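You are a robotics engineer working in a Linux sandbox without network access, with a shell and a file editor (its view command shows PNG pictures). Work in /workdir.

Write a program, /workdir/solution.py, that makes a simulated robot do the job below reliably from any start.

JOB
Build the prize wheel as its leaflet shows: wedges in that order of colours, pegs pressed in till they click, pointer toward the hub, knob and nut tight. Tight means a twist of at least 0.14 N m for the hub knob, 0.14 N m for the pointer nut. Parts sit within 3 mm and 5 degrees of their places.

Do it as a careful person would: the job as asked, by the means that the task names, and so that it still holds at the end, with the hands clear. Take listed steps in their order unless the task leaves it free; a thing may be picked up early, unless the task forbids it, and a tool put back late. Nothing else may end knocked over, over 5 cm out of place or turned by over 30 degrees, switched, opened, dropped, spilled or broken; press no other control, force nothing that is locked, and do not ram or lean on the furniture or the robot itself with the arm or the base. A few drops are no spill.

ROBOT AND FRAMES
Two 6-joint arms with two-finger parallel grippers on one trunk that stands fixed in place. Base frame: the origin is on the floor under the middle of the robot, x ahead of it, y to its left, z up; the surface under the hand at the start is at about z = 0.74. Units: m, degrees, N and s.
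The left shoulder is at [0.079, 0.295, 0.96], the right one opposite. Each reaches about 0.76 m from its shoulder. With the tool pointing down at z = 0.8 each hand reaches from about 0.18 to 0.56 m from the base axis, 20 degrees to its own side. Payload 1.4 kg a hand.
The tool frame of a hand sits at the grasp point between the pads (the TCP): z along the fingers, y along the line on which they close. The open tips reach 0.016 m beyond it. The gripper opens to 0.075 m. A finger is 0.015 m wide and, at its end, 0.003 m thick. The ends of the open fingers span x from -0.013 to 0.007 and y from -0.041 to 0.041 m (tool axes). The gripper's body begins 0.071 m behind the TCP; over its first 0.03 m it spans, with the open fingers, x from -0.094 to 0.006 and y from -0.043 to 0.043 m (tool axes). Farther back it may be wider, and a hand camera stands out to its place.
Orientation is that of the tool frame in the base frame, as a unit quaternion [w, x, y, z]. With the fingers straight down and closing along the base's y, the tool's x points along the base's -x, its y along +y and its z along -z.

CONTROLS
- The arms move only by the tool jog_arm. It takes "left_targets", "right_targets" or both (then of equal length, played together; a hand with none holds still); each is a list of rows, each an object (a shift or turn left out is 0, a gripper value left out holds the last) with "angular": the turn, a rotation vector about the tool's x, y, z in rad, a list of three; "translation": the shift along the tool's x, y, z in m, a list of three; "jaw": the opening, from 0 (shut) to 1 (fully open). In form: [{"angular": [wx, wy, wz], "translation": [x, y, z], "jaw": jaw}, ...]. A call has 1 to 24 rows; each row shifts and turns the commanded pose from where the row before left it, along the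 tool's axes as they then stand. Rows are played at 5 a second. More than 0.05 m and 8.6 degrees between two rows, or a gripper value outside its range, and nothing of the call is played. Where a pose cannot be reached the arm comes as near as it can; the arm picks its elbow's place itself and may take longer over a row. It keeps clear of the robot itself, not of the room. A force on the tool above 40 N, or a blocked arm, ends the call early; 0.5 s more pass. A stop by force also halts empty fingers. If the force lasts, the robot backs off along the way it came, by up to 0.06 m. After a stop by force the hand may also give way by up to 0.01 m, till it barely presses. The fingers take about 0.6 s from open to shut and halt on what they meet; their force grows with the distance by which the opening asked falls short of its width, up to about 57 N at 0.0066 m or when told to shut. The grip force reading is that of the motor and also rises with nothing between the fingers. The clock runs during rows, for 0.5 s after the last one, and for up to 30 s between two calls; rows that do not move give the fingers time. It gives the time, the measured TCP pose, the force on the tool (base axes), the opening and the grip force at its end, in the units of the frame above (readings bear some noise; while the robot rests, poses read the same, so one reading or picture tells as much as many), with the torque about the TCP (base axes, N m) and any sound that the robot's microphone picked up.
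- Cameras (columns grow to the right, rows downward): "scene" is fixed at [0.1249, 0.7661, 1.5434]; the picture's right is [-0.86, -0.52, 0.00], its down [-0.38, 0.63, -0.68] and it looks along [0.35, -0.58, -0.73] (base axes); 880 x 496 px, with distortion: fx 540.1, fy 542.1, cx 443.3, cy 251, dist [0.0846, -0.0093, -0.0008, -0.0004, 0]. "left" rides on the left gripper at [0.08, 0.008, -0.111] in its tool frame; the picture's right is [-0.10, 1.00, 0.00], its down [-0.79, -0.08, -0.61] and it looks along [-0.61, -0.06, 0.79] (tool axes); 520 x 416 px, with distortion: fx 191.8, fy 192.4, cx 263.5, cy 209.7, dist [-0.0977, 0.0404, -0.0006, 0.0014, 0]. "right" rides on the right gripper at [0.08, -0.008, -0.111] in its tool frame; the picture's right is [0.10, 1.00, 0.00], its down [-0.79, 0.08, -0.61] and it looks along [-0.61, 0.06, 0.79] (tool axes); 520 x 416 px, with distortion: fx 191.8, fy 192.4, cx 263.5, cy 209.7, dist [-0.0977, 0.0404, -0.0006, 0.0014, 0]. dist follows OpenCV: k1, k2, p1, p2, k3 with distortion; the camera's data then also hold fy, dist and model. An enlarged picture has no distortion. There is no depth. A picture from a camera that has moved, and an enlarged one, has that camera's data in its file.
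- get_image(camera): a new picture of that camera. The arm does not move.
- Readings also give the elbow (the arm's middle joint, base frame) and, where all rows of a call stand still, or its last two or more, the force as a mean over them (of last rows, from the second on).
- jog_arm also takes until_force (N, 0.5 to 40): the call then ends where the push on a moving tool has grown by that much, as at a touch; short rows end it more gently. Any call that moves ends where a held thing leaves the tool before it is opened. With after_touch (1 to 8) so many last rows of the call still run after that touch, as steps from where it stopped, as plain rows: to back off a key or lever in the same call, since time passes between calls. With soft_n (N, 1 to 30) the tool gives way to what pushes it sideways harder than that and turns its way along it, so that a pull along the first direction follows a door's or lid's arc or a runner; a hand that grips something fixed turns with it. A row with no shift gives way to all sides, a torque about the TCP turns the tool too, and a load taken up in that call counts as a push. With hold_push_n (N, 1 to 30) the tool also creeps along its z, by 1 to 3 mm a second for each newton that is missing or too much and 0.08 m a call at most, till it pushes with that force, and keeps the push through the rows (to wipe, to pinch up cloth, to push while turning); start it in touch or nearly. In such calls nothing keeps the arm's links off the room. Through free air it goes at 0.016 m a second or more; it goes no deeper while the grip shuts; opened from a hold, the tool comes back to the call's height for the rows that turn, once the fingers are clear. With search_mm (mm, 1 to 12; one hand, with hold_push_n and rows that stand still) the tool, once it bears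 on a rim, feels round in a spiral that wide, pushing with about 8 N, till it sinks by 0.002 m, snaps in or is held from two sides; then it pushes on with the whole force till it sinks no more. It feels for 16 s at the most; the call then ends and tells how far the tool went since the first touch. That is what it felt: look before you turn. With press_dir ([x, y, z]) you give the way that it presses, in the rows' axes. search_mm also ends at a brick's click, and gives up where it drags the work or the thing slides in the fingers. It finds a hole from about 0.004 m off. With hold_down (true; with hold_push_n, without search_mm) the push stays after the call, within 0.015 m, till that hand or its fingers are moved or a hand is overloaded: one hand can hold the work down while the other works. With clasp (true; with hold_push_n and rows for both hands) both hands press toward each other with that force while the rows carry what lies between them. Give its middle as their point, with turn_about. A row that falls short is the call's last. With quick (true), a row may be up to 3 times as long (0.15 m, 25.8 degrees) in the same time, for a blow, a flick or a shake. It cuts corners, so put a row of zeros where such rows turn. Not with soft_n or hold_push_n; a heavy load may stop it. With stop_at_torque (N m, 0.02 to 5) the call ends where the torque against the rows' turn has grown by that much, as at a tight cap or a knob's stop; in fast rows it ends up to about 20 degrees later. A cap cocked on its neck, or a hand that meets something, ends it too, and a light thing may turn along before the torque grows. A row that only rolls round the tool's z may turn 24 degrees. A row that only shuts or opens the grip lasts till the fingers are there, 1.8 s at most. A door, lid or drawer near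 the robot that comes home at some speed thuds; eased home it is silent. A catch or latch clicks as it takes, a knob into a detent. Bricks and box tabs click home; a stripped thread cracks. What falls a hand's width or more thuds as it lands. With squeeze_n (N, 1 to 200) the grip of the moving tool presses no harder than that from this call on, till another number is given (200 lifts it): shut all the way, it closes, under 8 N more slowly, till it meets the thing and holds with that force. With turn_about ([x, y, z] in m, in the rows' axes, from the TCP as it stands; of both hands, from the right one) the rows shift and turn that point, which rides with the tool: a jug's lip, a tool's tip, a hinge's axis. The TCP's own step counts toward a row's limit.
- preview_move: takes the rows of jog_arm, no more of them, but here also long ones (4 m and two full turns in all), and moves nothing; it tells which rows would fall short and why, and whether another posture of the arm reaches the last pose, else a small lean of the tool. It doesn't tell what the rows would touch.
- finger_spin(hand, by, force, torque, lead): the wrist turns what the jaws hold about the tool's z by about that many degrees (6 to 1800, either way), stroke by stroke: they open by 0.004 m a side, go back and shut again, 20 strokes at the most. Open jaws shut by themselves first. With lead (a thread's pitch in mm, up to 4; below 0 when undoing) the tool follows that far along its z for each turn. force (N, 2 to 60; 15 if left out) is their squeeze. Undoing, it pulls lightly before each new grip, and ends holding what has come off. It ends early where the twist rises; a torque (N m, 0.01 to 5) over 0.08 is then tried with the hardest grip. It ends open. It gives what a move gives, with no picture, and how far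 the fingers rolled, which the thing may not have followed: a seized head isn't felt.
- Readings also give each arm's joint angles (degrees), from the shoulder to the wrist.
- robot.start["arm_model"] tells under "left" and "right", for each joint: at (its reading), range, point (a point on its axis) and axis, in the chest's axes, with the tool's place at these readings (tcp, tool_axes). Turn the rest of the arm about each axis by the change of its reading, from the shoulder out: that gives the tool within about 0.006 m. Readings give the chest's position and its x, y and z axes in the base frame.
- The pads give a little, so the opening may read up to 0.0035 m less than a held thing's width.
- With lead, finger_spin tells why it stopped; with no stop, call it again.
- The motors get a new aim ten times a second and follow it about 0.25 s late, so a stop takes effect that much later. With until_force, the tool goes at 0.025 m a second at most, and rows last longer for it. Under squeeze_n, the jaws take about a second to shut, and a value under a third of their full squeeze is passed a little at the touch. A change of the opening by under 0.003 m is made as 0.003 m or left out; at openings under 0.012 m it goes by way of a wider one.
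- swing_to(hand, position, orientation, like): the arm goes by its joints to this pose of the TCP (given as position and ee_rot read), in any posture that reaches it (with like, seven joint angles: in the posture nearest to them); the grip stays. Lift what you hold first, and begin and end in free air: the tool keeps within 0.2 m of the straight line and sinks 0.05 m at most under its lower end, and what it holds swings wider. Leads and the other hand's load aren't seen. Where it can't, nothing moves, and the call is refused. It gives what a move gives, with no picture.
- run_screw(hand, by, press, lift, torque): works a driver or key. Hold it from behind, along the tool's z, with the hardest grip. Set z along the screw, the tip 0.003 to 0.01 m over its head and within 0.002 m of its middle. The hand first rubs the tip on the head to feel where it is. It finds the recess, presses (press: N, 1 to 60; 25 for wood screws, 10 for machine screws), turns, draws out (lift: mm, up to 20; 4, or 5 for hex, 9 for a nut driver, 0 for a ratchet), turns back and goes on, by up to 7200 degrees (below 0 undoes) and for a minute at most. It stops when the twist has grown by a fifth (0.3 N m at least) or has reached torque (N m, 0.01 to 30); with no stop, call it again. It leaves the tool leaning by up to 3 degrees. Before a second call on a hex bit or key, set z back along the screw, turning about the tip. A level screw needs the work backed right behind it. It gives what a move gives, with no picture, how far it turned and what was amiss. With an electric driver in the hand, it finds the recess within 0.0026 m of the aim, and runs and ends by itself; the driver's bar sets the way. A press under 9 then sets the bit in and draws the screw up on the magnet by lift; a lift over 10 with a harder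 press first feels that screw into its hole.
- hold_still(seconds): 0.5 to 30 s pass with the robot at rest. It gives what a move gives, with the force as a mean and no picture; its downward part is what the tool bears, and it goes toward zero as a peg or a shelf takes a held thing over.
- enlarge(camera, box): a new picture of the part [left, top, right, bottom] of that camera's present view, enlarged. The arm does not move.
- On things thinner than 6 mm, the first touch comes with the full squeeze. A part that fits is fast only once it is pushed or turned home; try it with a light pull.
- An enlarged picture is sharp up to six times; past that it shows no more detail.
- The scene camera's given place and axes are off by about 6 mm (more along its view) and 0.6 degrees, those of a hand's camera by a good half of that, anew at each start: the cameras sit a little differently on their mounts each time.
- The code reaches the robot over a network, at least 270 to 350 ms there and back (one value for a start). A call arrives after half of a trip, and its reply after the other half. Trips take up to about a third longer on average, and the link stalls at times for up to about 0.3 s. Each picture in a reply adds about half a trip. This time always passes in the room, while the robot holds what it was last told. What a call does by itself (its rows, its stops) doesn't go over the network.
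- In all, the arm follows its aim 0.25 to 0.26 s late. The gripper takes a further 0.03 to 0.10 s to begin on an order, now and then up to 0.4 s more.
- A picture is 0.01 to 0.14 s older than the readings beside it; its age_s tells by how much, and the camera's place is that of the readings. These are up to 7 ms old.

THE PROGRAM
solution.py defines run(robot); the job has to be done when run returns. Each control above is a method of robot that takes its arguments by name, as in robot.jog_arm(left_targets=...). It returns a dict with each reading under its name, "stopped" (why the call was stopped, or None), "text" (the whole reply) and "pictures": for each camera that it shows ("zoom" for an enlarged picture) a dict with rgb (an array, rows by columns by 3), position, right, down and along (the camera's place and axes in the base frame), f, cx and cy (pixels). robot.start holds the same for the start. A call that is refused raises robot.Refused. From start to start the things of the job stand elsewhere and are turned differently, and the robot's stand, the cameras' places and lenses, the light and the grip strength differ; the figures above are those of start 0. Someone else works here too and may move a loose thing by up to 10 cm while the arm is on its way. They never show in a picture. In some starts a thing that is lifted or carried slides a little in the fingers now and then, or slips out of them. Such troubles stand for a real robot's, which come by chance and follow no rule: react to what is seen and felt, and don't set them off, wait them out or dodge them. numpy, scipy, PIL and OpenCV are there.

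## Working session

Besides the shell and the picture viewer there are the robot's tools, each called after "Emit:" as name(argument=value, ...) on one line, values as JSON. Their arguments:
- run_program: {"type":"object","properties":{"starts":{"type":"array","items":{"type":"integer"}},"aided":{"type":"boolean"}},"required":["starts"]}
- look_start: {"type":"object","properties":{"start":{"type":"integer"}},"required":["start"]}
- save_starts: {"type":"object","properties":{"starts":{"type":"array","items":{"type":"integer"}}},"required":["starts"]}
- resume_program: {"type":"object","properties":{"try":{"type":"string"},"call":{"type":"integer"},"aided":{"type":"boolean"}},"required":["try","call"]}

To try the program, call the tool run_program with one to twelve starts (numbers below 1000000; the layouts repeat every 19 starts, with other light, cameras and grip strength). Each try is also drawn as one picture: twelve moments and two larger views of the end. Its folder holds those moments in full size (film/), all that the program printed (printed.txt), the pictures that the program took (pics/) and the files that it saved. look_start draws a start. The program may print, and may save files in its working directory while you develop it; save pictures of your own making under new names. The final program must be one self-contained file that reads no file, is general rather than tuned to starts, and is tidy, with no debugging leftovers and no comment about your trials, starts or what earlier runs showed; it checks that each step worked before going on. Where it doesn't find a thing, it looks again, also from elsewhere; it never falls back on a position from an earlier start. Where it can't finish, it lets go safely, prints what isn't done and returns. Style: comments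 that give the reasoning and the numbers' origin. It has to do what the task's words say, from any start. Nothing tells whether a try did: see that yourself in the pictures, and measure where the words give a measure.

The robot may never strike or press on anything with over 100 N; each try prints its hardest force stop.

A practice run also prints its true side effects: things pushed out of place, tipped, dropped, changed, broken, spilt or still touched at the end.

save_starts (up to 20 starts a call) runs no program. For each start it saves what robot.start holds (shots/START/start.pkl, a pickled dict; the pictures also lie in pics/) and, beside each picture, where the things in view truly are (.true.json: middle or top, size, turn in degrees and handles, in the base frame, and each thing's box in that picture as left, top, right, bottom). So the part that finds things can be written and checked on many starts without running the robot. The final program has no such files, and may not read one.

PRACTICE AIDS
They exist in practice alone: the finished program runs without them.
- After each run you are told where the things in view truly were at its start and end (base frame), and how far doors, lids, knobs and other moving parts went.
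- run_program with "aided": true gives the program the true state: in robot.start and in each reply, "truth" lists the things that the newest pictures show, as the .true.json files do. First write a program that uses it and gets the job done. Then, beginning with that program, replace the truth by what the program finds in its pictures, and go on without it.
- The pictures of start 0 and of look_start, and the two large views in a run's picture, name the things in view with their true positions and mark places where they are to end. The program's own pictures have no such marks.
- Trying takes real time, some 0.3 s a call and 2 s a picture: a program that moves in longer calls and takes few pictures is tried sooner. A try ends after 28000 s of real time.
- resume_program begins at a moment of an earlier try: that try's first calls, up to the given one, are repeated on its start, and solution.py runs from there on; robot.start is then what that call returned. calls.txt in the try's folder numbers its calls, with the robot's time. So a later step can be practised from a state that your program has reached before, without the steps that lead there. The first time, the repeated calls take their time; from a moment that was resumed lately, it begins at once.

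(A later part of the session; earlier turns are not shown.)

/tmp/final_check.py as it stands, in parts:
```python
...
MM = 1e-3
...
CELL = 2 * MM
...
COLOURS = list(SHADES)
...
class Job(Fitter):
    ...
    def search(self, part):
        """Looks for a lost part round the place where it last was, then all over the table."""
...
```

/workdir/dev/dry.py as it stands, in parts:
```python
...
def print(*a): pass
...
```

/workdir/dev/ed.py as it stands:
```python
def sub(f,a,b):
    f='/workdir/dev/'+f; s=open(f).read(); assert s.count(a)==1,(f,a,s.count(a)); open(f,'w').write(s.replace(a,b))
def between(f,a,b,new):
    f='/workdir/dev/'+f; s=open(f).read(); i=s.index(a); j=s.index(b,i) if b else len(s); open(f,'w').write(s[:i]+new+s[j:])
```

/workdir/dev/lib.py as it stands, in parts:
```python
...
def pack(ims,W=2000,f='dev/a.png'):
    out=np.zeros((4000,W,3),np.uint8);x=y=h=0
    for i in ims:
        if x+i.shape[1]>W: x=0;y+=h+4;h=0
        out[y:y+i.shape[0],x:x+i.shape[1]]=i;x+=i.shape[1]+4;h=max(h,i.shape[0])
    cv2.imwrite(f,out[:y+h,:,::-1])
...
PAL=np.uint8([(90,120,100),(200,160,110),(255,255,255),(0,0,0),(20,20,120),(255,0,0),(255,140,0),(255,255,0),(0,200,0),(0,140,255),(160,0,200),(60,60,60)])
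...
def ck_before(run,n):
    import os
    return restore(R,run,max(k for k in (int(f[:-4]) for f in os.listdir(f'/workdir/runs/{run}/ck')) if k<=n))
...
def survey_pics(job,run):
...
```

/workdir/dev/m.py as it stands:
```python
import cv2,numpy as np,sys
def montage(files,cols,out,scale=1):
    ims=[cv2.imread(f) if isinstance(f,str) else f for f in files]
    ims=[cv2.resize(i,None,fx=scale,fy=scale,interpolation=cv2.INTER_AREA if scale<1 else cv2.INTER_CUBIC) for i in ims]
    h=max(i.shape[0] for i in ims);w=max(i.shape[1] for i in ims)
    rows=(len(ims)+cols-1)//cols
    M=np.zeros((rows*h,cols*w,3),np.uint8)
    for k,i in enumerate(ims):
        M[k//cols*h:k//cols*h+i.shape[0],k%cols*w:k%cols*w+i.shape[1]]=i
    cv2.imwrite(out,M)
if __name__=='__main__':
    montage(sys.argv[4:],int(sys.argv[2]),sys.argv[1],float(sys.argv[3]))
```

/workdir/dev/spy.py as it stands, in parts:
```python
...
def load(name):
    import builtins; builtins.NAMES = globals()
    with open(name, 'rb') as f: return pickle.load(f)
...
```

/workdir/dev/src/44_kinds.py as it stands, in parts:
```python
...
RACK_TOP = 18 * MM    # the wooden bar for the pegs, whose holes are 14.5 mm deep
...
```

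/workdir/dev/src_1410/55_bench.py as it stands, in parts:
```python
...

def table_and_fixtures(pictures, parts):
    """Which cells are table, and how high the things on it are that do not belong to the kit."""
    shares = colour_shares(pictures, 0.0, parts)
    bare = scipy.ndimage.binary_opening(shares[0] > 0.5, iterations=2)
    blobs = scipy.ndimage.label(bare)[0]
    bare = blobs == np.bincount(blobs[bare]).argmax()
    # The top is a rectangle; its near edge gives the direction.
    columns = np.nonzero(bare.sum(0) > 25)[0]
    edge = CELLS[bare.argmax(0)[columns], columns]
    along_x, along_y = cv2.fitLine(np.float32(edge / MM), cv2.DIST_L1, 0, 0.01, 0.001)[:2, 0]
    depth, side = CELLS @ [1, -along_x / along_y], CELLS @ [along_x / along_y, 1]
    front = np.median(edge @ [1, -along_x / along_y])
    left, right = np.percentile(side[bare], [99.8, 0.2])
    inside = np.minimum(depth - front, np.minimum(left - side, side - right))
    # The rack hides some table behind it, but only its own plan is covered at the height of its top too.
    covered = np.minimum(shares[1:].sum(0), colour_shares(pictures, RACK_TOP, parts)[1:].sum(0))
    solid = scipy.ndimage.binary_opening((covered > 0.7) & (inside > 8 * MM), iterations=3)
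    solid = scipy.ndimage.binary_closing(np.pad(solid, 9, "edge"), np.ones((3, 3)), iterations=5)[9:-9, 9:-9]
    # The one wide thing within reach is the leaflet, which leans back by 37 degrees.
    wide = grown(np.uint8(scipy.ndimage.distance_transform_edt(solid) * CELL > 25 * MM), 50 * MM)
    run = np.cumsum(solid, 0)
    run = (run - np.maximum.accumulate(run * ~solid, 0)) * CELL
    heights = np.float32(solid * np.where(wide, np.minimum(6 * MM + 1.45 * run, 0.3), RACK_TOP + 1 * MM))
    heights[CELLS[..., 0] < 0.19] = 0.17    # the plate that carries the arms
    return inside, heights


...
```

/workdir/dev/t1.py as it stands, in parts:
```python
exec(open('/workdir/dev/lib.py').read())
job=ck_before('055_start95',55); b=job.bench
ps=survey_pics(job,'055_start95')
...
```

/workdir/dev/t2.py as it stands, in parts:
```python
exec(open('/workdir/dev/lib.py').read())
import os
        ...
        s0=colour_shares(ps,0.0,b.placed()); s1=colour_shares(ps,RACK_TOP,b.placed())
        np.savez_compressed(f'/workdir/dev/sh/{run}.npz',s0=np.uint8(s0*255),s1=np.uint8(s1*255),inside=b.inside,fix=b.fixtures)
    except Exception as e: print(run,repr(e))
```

View /workdir/dev/a.png

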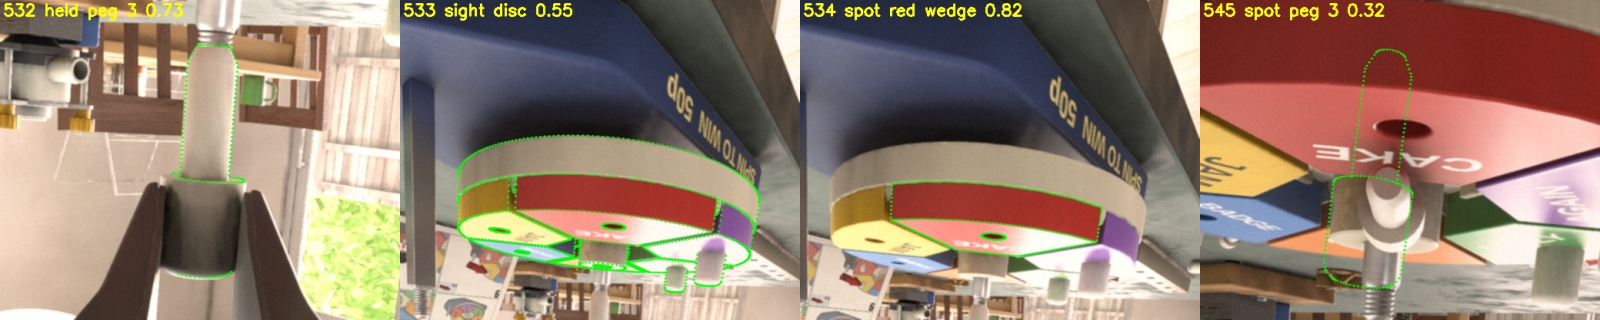

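```bash
cd /workdir; cat > dev/plant.py <<'EOF'
import glob, re, sys, numpy as np
rows=[]
for f in sorted(sum((glob.glob(f'/workdir/runs/{p}*/log.txt') for p in sys.argv[1:]), [])):
    run=f.split('/')[-2]; cur=None
    for line in open(f):
        if re.match(r'#\d+ PLAN peg.*final True',line): cur=dict(run=run,n=line.split()[0],probe=[],low=[],tries=0,side=line.split()[4],tilt=line.split()[10])
        elif cur is None: continue
        elif 'CHECKPOINT' in line: cur=None
        elif 'held peg' in line: cur['probe']=[]; cur['low']=[]; cur['tries']+=1
        elif m:=re.search(r'probe sunk (\S+) \[(.*?)\]',line): cur['probe'].append((float(m[1]),*map(float,m[2].split())))
        elif m:=re.search(r'lower (\S+) -> (\S+) push (\S+) \[(.*?)\]',line): cur['low'].append((float(m[2]),float(m[3]),*map(float,m[4].split())))
        elif (m:=re.search(r'spot peg \d q (\S+) merit (\S+)',line)) and cur['low']: cur['merit']=float(m[2]); rows.append(cur); cur=None
print(len(rows),'tries',np.bincount([r['tries'] for r in rows]))
ok=[r for r in rows if r['merit']>=0.42]
for name,fn in (('n probe',lambda r:len(r['probe'])),('sunk',lambda r:r['probe'][-1][0]),('max push',lambda r:max(l[1] for l in r['low'])),('lateral',lambda r:max(np.hypot(*l[2:]) for l in r['low'])),('left',lambda r:r['low'][-1][0])):
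    print(name,np.percentile([fn(r) for r in ok],[1,10,50,75,90,95,99,100]).round(1))
for r in rows:
    if r['merit']<0.42: print(r['run'],r['n'],r['side'],r['tilt'],r['merit'],'probe',[p[0] for p in r['probe']],'low',r['low'])
EOF
python3 dev/plant.py 051 052 053 054 055
```

```text
326 tries [  0 309  15   2]
n probe [1.  1.  2.  3.  3.  4.  4.2 5. ]
sunk [4.  4.3 5.3 5.9 6.4 7.  8.  9.2]
max push [0. 0. 6. 6. 6. 6. 6. 6.]
lateral [0.9 1.8 3.3 5.  5.9 6.4 8.4 9. ]
left [-5.9 -5.2 -3.8 -1.8 -0.2  0.8  1.2  1.2]
051_start41 #472 left 28.00 0.41 probe [2.82, 5.43] low [(4.93, 0.0, 4.2, -2.7), (2.23, 3.0, 2.7, -1.9), (2.0, 3.0, 2.6, -1.7), (-4.39, 6.0, -1.6, 1.2)]
051_start44 #440 left 20.00 0.41 probe [2.26, 4.52] low [(6.04, 0.0, 2.8, -4.1), (2.58, 3.0, 1.5, -2.9), (2.29, 3.0, 1.4, -2.9), (-4.36, 6.0, -1.3, 0.3)]
051_start44 #559 left 28.00 0.38 probe [4.11] low [(4.3, 0.0, 0.3, -5.3), (4.36, 0.0, 0.2, -5.8), (2.71, 3.0, -0.6, -4.7), (-4.33, 6.0, -1.9, -0.1)]
051_start45 #555 left 28.00 0.41 probe [1.23, 3.15, 6.2] low [(5.41, 0.0, 2.3, -3.1), (1.39, 3.0, 0.5, -1.6), (1.45, 3.0, 0.4, -1.6), (-5.3, 6.0, -2.4, 0.7)]
051_start45 #628 left 28.00 0.41 probe [2.31, 4.16] low [(4.92, 0.0, 4.3, -1.9), (2.11, 3.0, 3.0, -1.3), (1.99, 3.0, 2.8, -1.3), (-5.01, 6.0, -1.7, 1.3)]
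051_start46 #448 right 28.00 0.41 probe [4.68] low [(4.4, 0.0, 4.8, -1.7), (2.47, 3.0, 4.8, -3.1), (-3.55, 6.0, -0.6, -2.6)]
051_start51 #463 left 20.00 0.41 probe [2.47, 4.68] low [(3.97, 0.0, 0.5, -1.3), (3.39, 0.0, 0.4, -1.6), (2.09, 3.0, -0.0, -1.3), (-4.48, 6.0, 0.7, 0.6)]
052_start55 #628 right 20.00 0.26 probe [2.72, 6.23] low [(3.78, 0.0, 3.9, 0.3), (1.57, 3.0, 2.5, 0.5), (1.39, 3.0, 2.4, 0.3), (-4.95, 6.0, -1.4, 0.1)]
052_start55 #678 left 20.00 0.34 probe [2.93, 5.62] low [(5.32, 0.0, 1.3, -4.7), (1.82, 3.0, 1.2, -3.1), (1.49, 3.0, 0.4, -3.1), (-5.17, 6.0, -3.4, 0.6)]
052_start55 #806 left 28.00 0.41 probe [-0.74, 2.23, 5.83] low [(4.05, 0.0, 0.1, -4.1), (1.89, 3.0, 0.2, -3.1), (1.8, 3.0, 0.2, -3.1), (-4.47, 6.0, 0.6, 0.1)]
052_start56 #624 left 20.00 0.41 probe [-2.9, 1.12, 4.03] low [(5.58, 0.0, 1.4, -1.8), (2.01, 3.0, 0.8, -0.8), (1.78, 3.0, 0.7, -0.7), (-5.25, 6.0, 0.4, 2.7)]
052_start57 #404 right 28.00 0.41 probe [1.64, 3.93, 6.87] low [(4.88, 0.0, 0.3, 3.3), (2.56, 3.0, -0.8, 3.0), (-3.98, 6.0, -2.7, -0.6)]
052_start57 #568 left 28.00 0.41 probe [3.25, 4.78] low [(4.38, 0.0, 2.2, -2.9), (-2.0, 3.0, 1.6, 0.1)]
052_start57 #782 left 28.00 0.39 probe [6.13] low [(-1.57, 0.0, 2.0, 1.7)]
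052_start57 #843 left 28.00 0.39 probe [5.77] low [(4.28, 0.0, 4.2, -2.1), (2.02, 3.0, 3.4, -1.5), (1.64, 3.0, 3.0, -1.6), (-4.64, 6.0, -2.3, 0.7)]
052_start58 #448 left 28.00 0.4 probe [2.12, 5.05] low [(5.77, 0.0, 2.7, -3.7), (1.84, 3.0, 1.1, -2.3), (1.89, 3.0, 1.2, -2.2), (-4.76, 6.0, -2.1, 0.0)]
052_start58 #632 left 28.00 0.4 probe [-2.44, 0.84, 4.59] low [(5.34, 0.0, 0.8, -2.2), (2.24, 3.0, 0.2, -1.0), (2.15, 3.0, 0.2, -1.0), (-4.88, 6.0, 0.6, 1.2)]
052_start59 #471 right 28.00 0.36 probe [5.45] low [(4.67, 0.0, 2.9, 2.5), (1.72, 3.0, 1.8, 2.5), (1.44, 3.0, 1.8, 2.4), (0.04, 6.0, 1.1, 2.0)]
052_start59 #569 left 28.00 0.41 probe [2.93, 4.8] low [(5.47, 0.0, 3.6, -1.9), (2.74, 3.0, 2.1, -1.4), (-4.44, 6.0, -1.9, 2.2)]
052_start62 #612 left 28.00 0.4 probe [-4.68, -0.51, 0.9, 5.14] low [(5.14, 0.0, 1.4, -1.5), (2.38, 3.0, 0.3, -1.0), (2.36, 3.0, 0.3, -1.0), (-4.66, 6.0, -3.7, -1.7)]
052_start62 #698 left 28.00 0.4 probe [-4.17, 0.28, 4.5] low [(5.36, 0.0, 2.2, -1.4), (2.67, 3.0, 1.4, -0.6), (2.37, 3.0, 1.7, -0.4), (-4.95, 6.0, 1.7, 2.3)]
052_start66 #604 right 28.00 0.4 probe [5.82] low [(3.99, 0.0, 4.3, -1.1), (-3.36, 3.0, 0.5, -0.4)]
052_start69 #447 left 20.00 0.34 probe [2.91, 6.29] low [(0.36, 0.0, 2.8, 0.8)]
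052_start69 #611 left 28.00 0.41 probe [-0.87, 2.68, 6.29] low [(4.74, 0.0, 2.0, -1.1), (2.6, 3.0, 1.1, -0.8), (-3.92, 6.0, -1.6, -1.9)]
053_start63 #646 left 28.00 0.39 probe [-0.95, 0.59, 4.41] low [(4.37, 0.0, -0.4, -1.3), (-2.89, 3.0, -0.9, -0.8)]
053_start64 #464 left 20.00 0.34 probe [2.19, 3.83, 5.17] low [(5.69, 0.0, 1.3, -1.6), (2.43, 3.0, 1.0, -0.9), (2.3, 3.0, 1.2, -0.7), (-4.06, 6.0, 0.2, 1.8)]
053_start64 #592 right 28.00 0.37 probe [3.57, 6.23] low [(3.13, 0.0, 0.8, 4.0), (3.12, 0.0, 0.9, 5.0), (0.77, 3.0, -1.0, 5.5)]
053_start67 #444 left 20.00 0.22 probe [2.66, 5.17] low [(5.35, 0.0, 2.5, -2.6), (2.58, 3.0, 1.4, -1.8), (2.11, 3.0, 1.5, -2.1), (-4.19, 6.0, -1.4, 0.7)]
053_start70 #382 left 20.00 0.41 probe [4.2] low [(4.35, 0.0, 2.0, -3.7), (4.12, 0.0, 2.7, -3.9), (1.63, 3.0, 1.7, -2.9), (1.45, 3.0, 1.5, -2.7), (-4.77, 6.0, -2.9, -1.4)]
053_start70 #488 left 20.00 0.33 probe [6.49] low [(3.61, 0.0, 4.1, -2.0), (1.68, 3.0, 3.5, -1.8), (1.62, 3.0, 3.3, -1.9), (-5.08, 6.0, -1.1, 0.8)]
053_start71 #430 left 20.00 0.4 probe [3.99, 5.03] low [(5.93, 0.0, 4.8, -3.2), (3.52, 3.0, 3.3, -2.4), (-3.26, 6.0, -2.0, -0.8)]
053_start74 #533 left 20.00 0.36 probe [1.85, 2.97, 5.18] low [(5.58, 0.0, 2.3, -3.1), (2.35, 3.0, 0.7, -2.0), (2.19, 3.0, 0.7, -1.9), (-4.79, 6.0, -2.3, 0.4)]
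053_start75 #648 left 28.00 0.4 probe [0.1, 3.33, 5.87] low [(5.3, 0.0, 1.9, -2.0), (1.63, 3.0, 0.6, -1.0), (1.61, 3.0, 0.5, -1.0), (-3.13, 6.0, -2.4, 0.3)]
053_start75 #758 left 20.00 0.41 probe [2.78, 5.82] low [(4.2, 0.0, 1.0, -1.6), (-3.76, 3.0, 0.2, -1.2)]
054_start82 #629 left 28.00 0.41 probe [-0.55, 3.83, 6.42] low [(3.66, 0.0, -1.9, -2.2), (-2.44, 3.0, -0.6, -0.7)]
054_start83 #469 left 20.00 0.41 probe [0.14, 3.78, 6.8] low [(4.76, 0.0, 3.2, -1.0), (2.51, 3.0, 2.1, -0.3), (-4.84, 6.0, 0.5, 1.8)]
054_start85 #642 left 20.00 0.39 probe [-2.6, -1.28, 2.19, 3.76, 5.76] low [(5.71, 0.0, 1.1, -1.4), (2.27, 3.0, 0.0, -1.8), (2.02, 3.0, 0.1, -1.8), (-4.97, 6.0, -2.9, -2.9)]
054_start87 #561 left 20.00 0.39 probe [-0.45, 2.95, 6.23] low [(1.0, 0.0, 1.7, 0.5)]
054_start88 #416 left 20.00 0.41 probe [2.28, 5.17] low [(5.01, 0.0, 2.1, -2.9), (1.67, 3.0, 1.2, -1.3), (1.4, 3.0, 1.0, -1.1), (-5.48, 6.0, -2.2, 1.7)]
054_start88 #469 right 20.00 0.31 probe [2.77, 6.02] low [(5.03, 0.0, 2.9, -0.3), (1.46, 3.0, 1.2, 0.5), (1.37, 3.0, 1.2, 0.8), (-4.8, 6.0, -1.5, 1.2)]
055_start90 #454 left 20.00 0.21 probe [4.47] low [(5.05, 0.0, 2.4, -3.2), (3.1, 3.0, 2.1, -3.0), (-2.92, 6.0, -1.6, -1.1)]
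055_start90 #501 left 20.00 0.37 probe [4.1] low [(5.18, 0.0, 4.0, -0.8), (2.8, 3.0, 2.3, -1.0), (-3.87, 6.0, -2.1, -2.1)]
055_start96 #536 left 20.00 0.24 probe [5.36] low [(4.63, 0.0, 1.8, -1.2), (1.0, 3.0, 0.6, -0.6)]
055_start96 #641 left 28.00 0.41 probe [2.04, 5.59] low [(4.74, 0.0, 1.3, -1.7), (-3.55, 3.0, 0.5, -1.7)]
055_start97 #518 right 28.00 0.16 probe [5.7] low [(2.97, 0.0, 4.0, 1.7), (2.98, 0.0, 3.9, 1.7), (1.51, 3.0, 3.1, 1.2), (-0.04, 6.0, 2.5, 0.8)]
055_start97 #690 left 28.00 0.4 probe [4.61] low [(4.78, 0.0, 1.8, -5.1), (2.16, 3.0, 0.8, -3.7), (2.0, 3.0, 0.9, -3.7), (-3.15, 6.0, -1.4, -0.5)]
055_start98 #528 right 28.00 0.39 probe [4.69] low [(3.93, 0.0, -0.6, 5.5), (3.75, 0.0, -0.4, 6.1), (2.37, 3.0, -0.8, 5.5), (-3.73, 6.0, -3.1, 0.3)]
055_start99 #708 left 28.00 0.38 probe [4.95] low [(3.02, 0.0, -0.4, -3.3), (3.08, 0.0, -0.3, -3.3), (-3.34, 3.0, -0.2, -1.6)]
```

```bash
cd /workdir; cat > dev/t3.py <<'EOF'
exec(open('/workdir/dev/lib.py').read())
def solid_of(cov,inside):
    s=scipy.ndimage.binary_opening((cov>0.7)&(inside>8*MM),iterations=3)
    return scipy.ndimage.binary_closing(np.pad(s,9,'edge'),np.ones((3,3)),iterations=5)[9:-9,9:-9]
ims=[];K=COLOURS.index('black')
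for f in sorted(glob.glob('/workdir/dev/sh/*.npz')):
    d=np.load(f); s0,s1=d['s0']/255,d['s1']/255; inside=d['inside']
    old=solid_of(np.minimum(s0[1:].sum(0),s1[1:].sum(0)),inside)
    lit=solid_of(np.minimum(s0[1:].sum(0),s1[1:].sum(0)-s1[K]),inside)
    im=np.uint8(np.dstack([old,lit,d['fix']>0.021])*255); im[inside<0]=60
    im=np.ascontiguousarray(im[40:,60:][::-1,::-1]); im=cv2.resize(im,None,fx=.42,fy=.42,interpolation=cv2.INTER_AREA)
    cv2.putText(im,f.split('start')[1][:-4],(2,135),0,.45,(255,255,255),1); ims.append(im)
pack(ims,W=2030)
EOF
python3 dev/t3.py
```

```text
(no output)
```

View /workdir/dev/a.png

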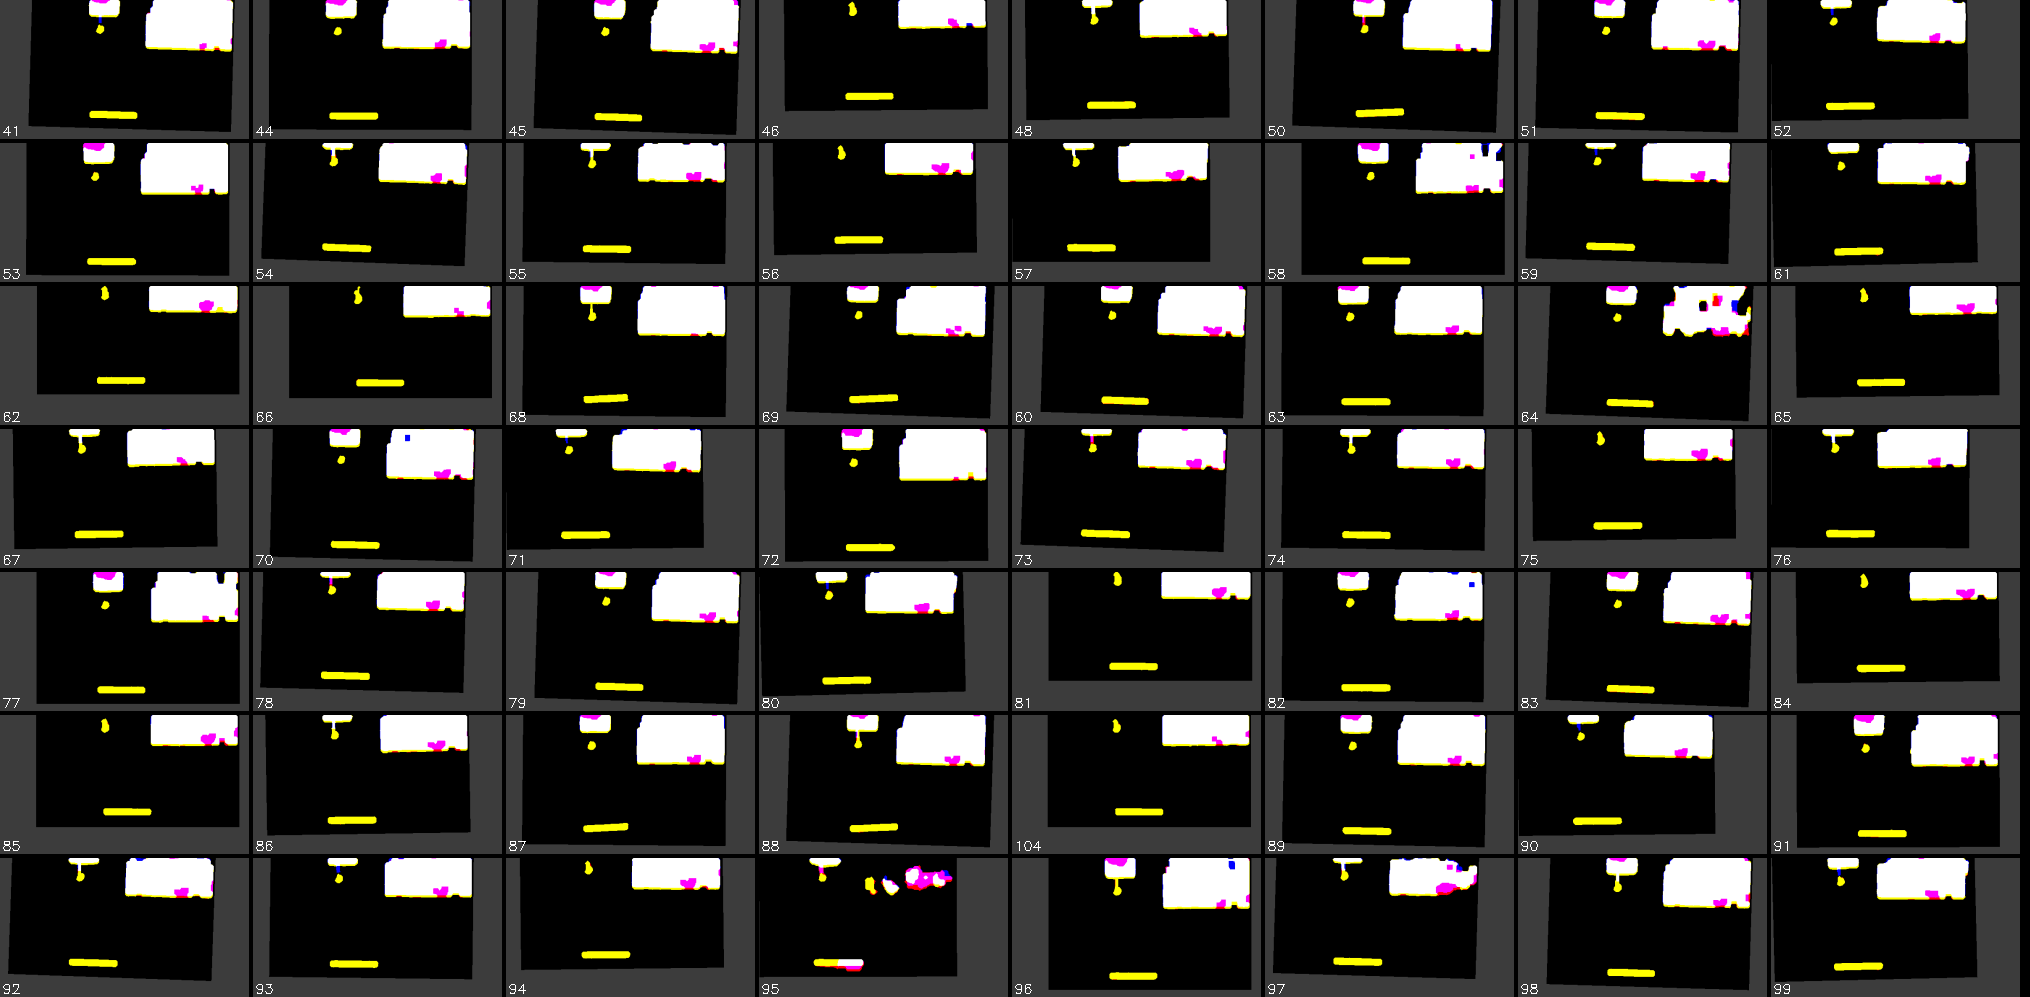

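```bash
cd /workdir; cat > dev/t3.py <<'EOF'
exec(open('/workdir/dev/lib.py').read())
ims=[];K=COLOURS.index('black')
for run in ('055_start95','053_start64','055_start97'):
    d=np.load(f'/workdir/dev/sh/{run}.npz'); s0,s1=d['s0']/255,d['s1']/255; inside=d['inside']
    cov=np.minimum(s0[1:].sum(0),s1[1:].sum(0))
    im=np.uint8(np.dstack([cov,cov>0.35,cov>0.7])*255); im[inside<0]=60
    ims.append(np.ascontiguousarray(im[40:,60:][::-1,::-1]))
for run in ('055_start95','053_start64','055_start97'):
    job=ck_before(run,56); ps=survey_pics(job,run); p=ps[8]
    ims.append(np.hstack([cv2.resize(p.rgb,(296,237)),cv2.resize(PAL[p.labels],(296,237))]))
pack(ims,W=1800)
EOF
python3 dev/t3.py
```

```text
(no output)
```

View /workdir/dev/a.png

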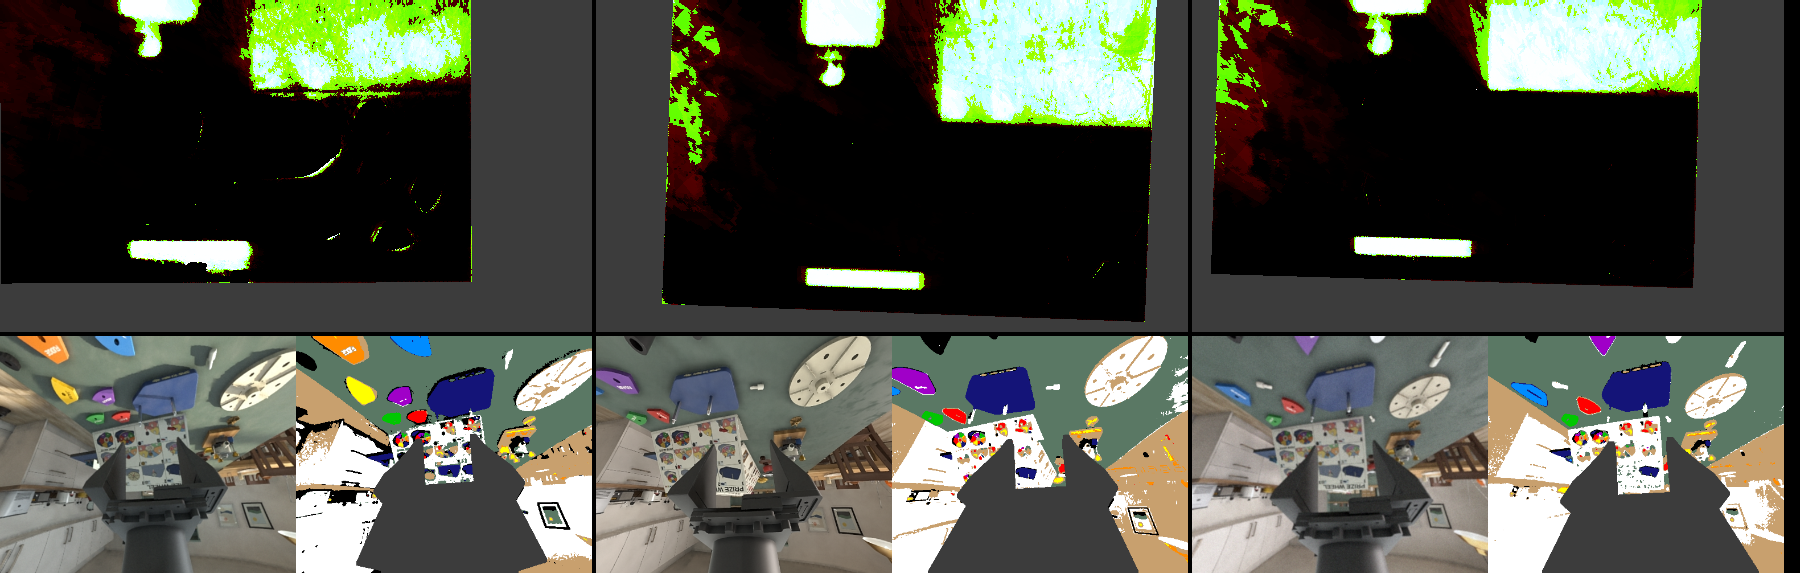

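```bash
cd /workdir/dev; python3 - <<'EOF'
exec(open('ed.py').read())
between('src/55_bench.py',"    # The rack hides some table behind it","    run = np.cumsum(solid, 0)",'''    # The rack hides some table behind it, but only its own plan is covered at the height of its top too.
    # What is black there is a deep shadow.
    top = np.delete(colour_shares(pictures, RACK_TOP, parts), COLOURS.index("black"), 0)
    covered = np.minimum(shares[1:].sum(0), top[1:].sum(0)) * (inside > 8 * MM)
    solid, faint = patches(covered > 0.7), patches(covered > 0.35)
    # The one wide thing within reach is the leaflet, which leans back by 37 degrees. In the shade, its
    # paper passes for table in some views.
    blobs = scipy.ndimage.label(faint)[0]
    wide = np.isin(blobs, blobs[solid & (scipy.ndimage.distance_transform_edt(faint) * CELL > 40 * MM)])
    solid |= scipy.ndimage.binary_erosion(wide, border_value=1)
''')
sub('src/55_bench.py','def table_and_fixtures(','''def patches(mask):
    """The mask without its specks and its small holes."""
    mask = np.pad(scipy.ndimage.binary_opening(mask, iterations=3), 9, "edge")
    return scipy.ndimage.binary_closing(mask, np.ones((3, 3)), iterations=5)[9:-9, 9:-9]


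def table_and_fixtures(''')
EOF
sed -n 1,42p src/55_bench.py; cd ..; cat > dev/t3.py <<'EOF'
exec(open('/workdir/dev/lib.py').read())
ims=[]
for f in sorted(glob.glob('/workdir/dev/sh/*.npz')):
    d=np.load(f)
    colour_shares=lambda p,h,parts: d['s1' if h else 's0']/255
    inside,new=table_and_fixtures(None,None); old=d['fix']
    im=np.uint8(np.dstack([old>0,new>0,new>0.021])*255); im[inside<0]=60
    cols=(old[150:]>0.1).any(0)&(new[150:]>0.1).any(0)
    dif=((new[150:]>0).argmax(0)-(old[150:]>0).argmax(0))[cols]
    im=np.ascontiguousarray(im[40:,60:][::-1,::-1]); im=cv2.resize(im,None,fx=.42,fy=.42,interpolation=cv2.INTER_AREA)
    cv2.putText(im,f.split('start')[1][:-4]+'  '+(str(np.percentile(dif,[10,50,90]).round()) if len(dif) else ''),(2,135),0,.45,(255,255,255),1); ims.append(im)
pack(ims,W=2030)
EOF
python3 dev/t3.py
```

```text
# ---------------------------------------------------------------------------------------------
# What stands in the way, as heights over the table
# ---------------------------------------------------------------------------------------------

def patches(mask):
    """The mask without its specks and its small holes."""
    mask = np.pad(scipy.ndimage.binary_opening(mask, iterations=3), 9, "edge")
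    return scipy.ndimage.binary_closing(mask, np.ones((3, 3)), iterations=5)[9:-9, 9:-9]


def table_and_fixtures(pictures, parts):
    """Which cells are table, and how high the things on it are that do not belong to the kit."""
    shares = colour_shares(pictures, 0.0, parts)
    bare = scipy.ndimage.binary_opening(shares[0] > 0.5, iterations=2)
    blobs = scipy.ndimage.label(bare)[0]
    bare = blobs == np.bincount(blobs[bare]).argmax()
    # The top is a rectangle; its near edge gives the direction.
    columns = np.nonzero(bare.sum(0) > 25)[0]
    edge = CELLS[bare.argmax(0)[columns], columns]
    along_x, along_y = cv2.fitLine(np.float32(edge / MM), cv2.DIST_L1, 0, 0.01, 0.001)[:2, 0]
    depth, side = CELLS @ [1, -along_x / along_y], CELLS @ [along_x / along_y, 1]
    front = np.median(edge @ [1, -along_x / along_y])
    left, right = np.percentile(side[bare], [99.8, 0.2])
    inside = np.minimum(depth - front, np.minimum(left - side, side - right))
    # The rack hides some table behind it, but only its own plan is covered at the height of its top too.
    # What is black there is a deep shadow.
    top = np.delete(colour_shares(pictures, RACK_TOP, parts), COLOURS.index("black"), 0)
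    covered = np.minimum(shares[1:].sum(0), top[1:].sum(0)) * (inside > 8 * MM)
    solid, faint = patches(covered > 0.7), patches(covered > 0.35)
    # The one wide thing within reach is the leaflet, which leans back by 37 degrees. In the shade, its
    # paper passes for table in some views.
    blobs = scipy.ndimage.label(faint)[0]
    wide = np.isin(blobs, blobs[solid & (scipy.ndimage.distance_transform_edt(faint) * CELL > 40 * MM)])
    solid |= scipy.ndimage.binary_erosion(wide, border_value=1)
    run = np.cumsum(solid, 0)
    run = (run - np.maximum.accumulate(run * ~solid, 0)) * CELL
    heights = np.float32(solid * np.where(wide, np.minimum(6 * MM + 1.45 * run, 0.3), RACK_TOP + 1 * MM))
    heights[CELLS[..., 0] < 0.19] = 0.17    # the plate that carries the arms
    return inside, heights


def skin(solids, spacing):
```

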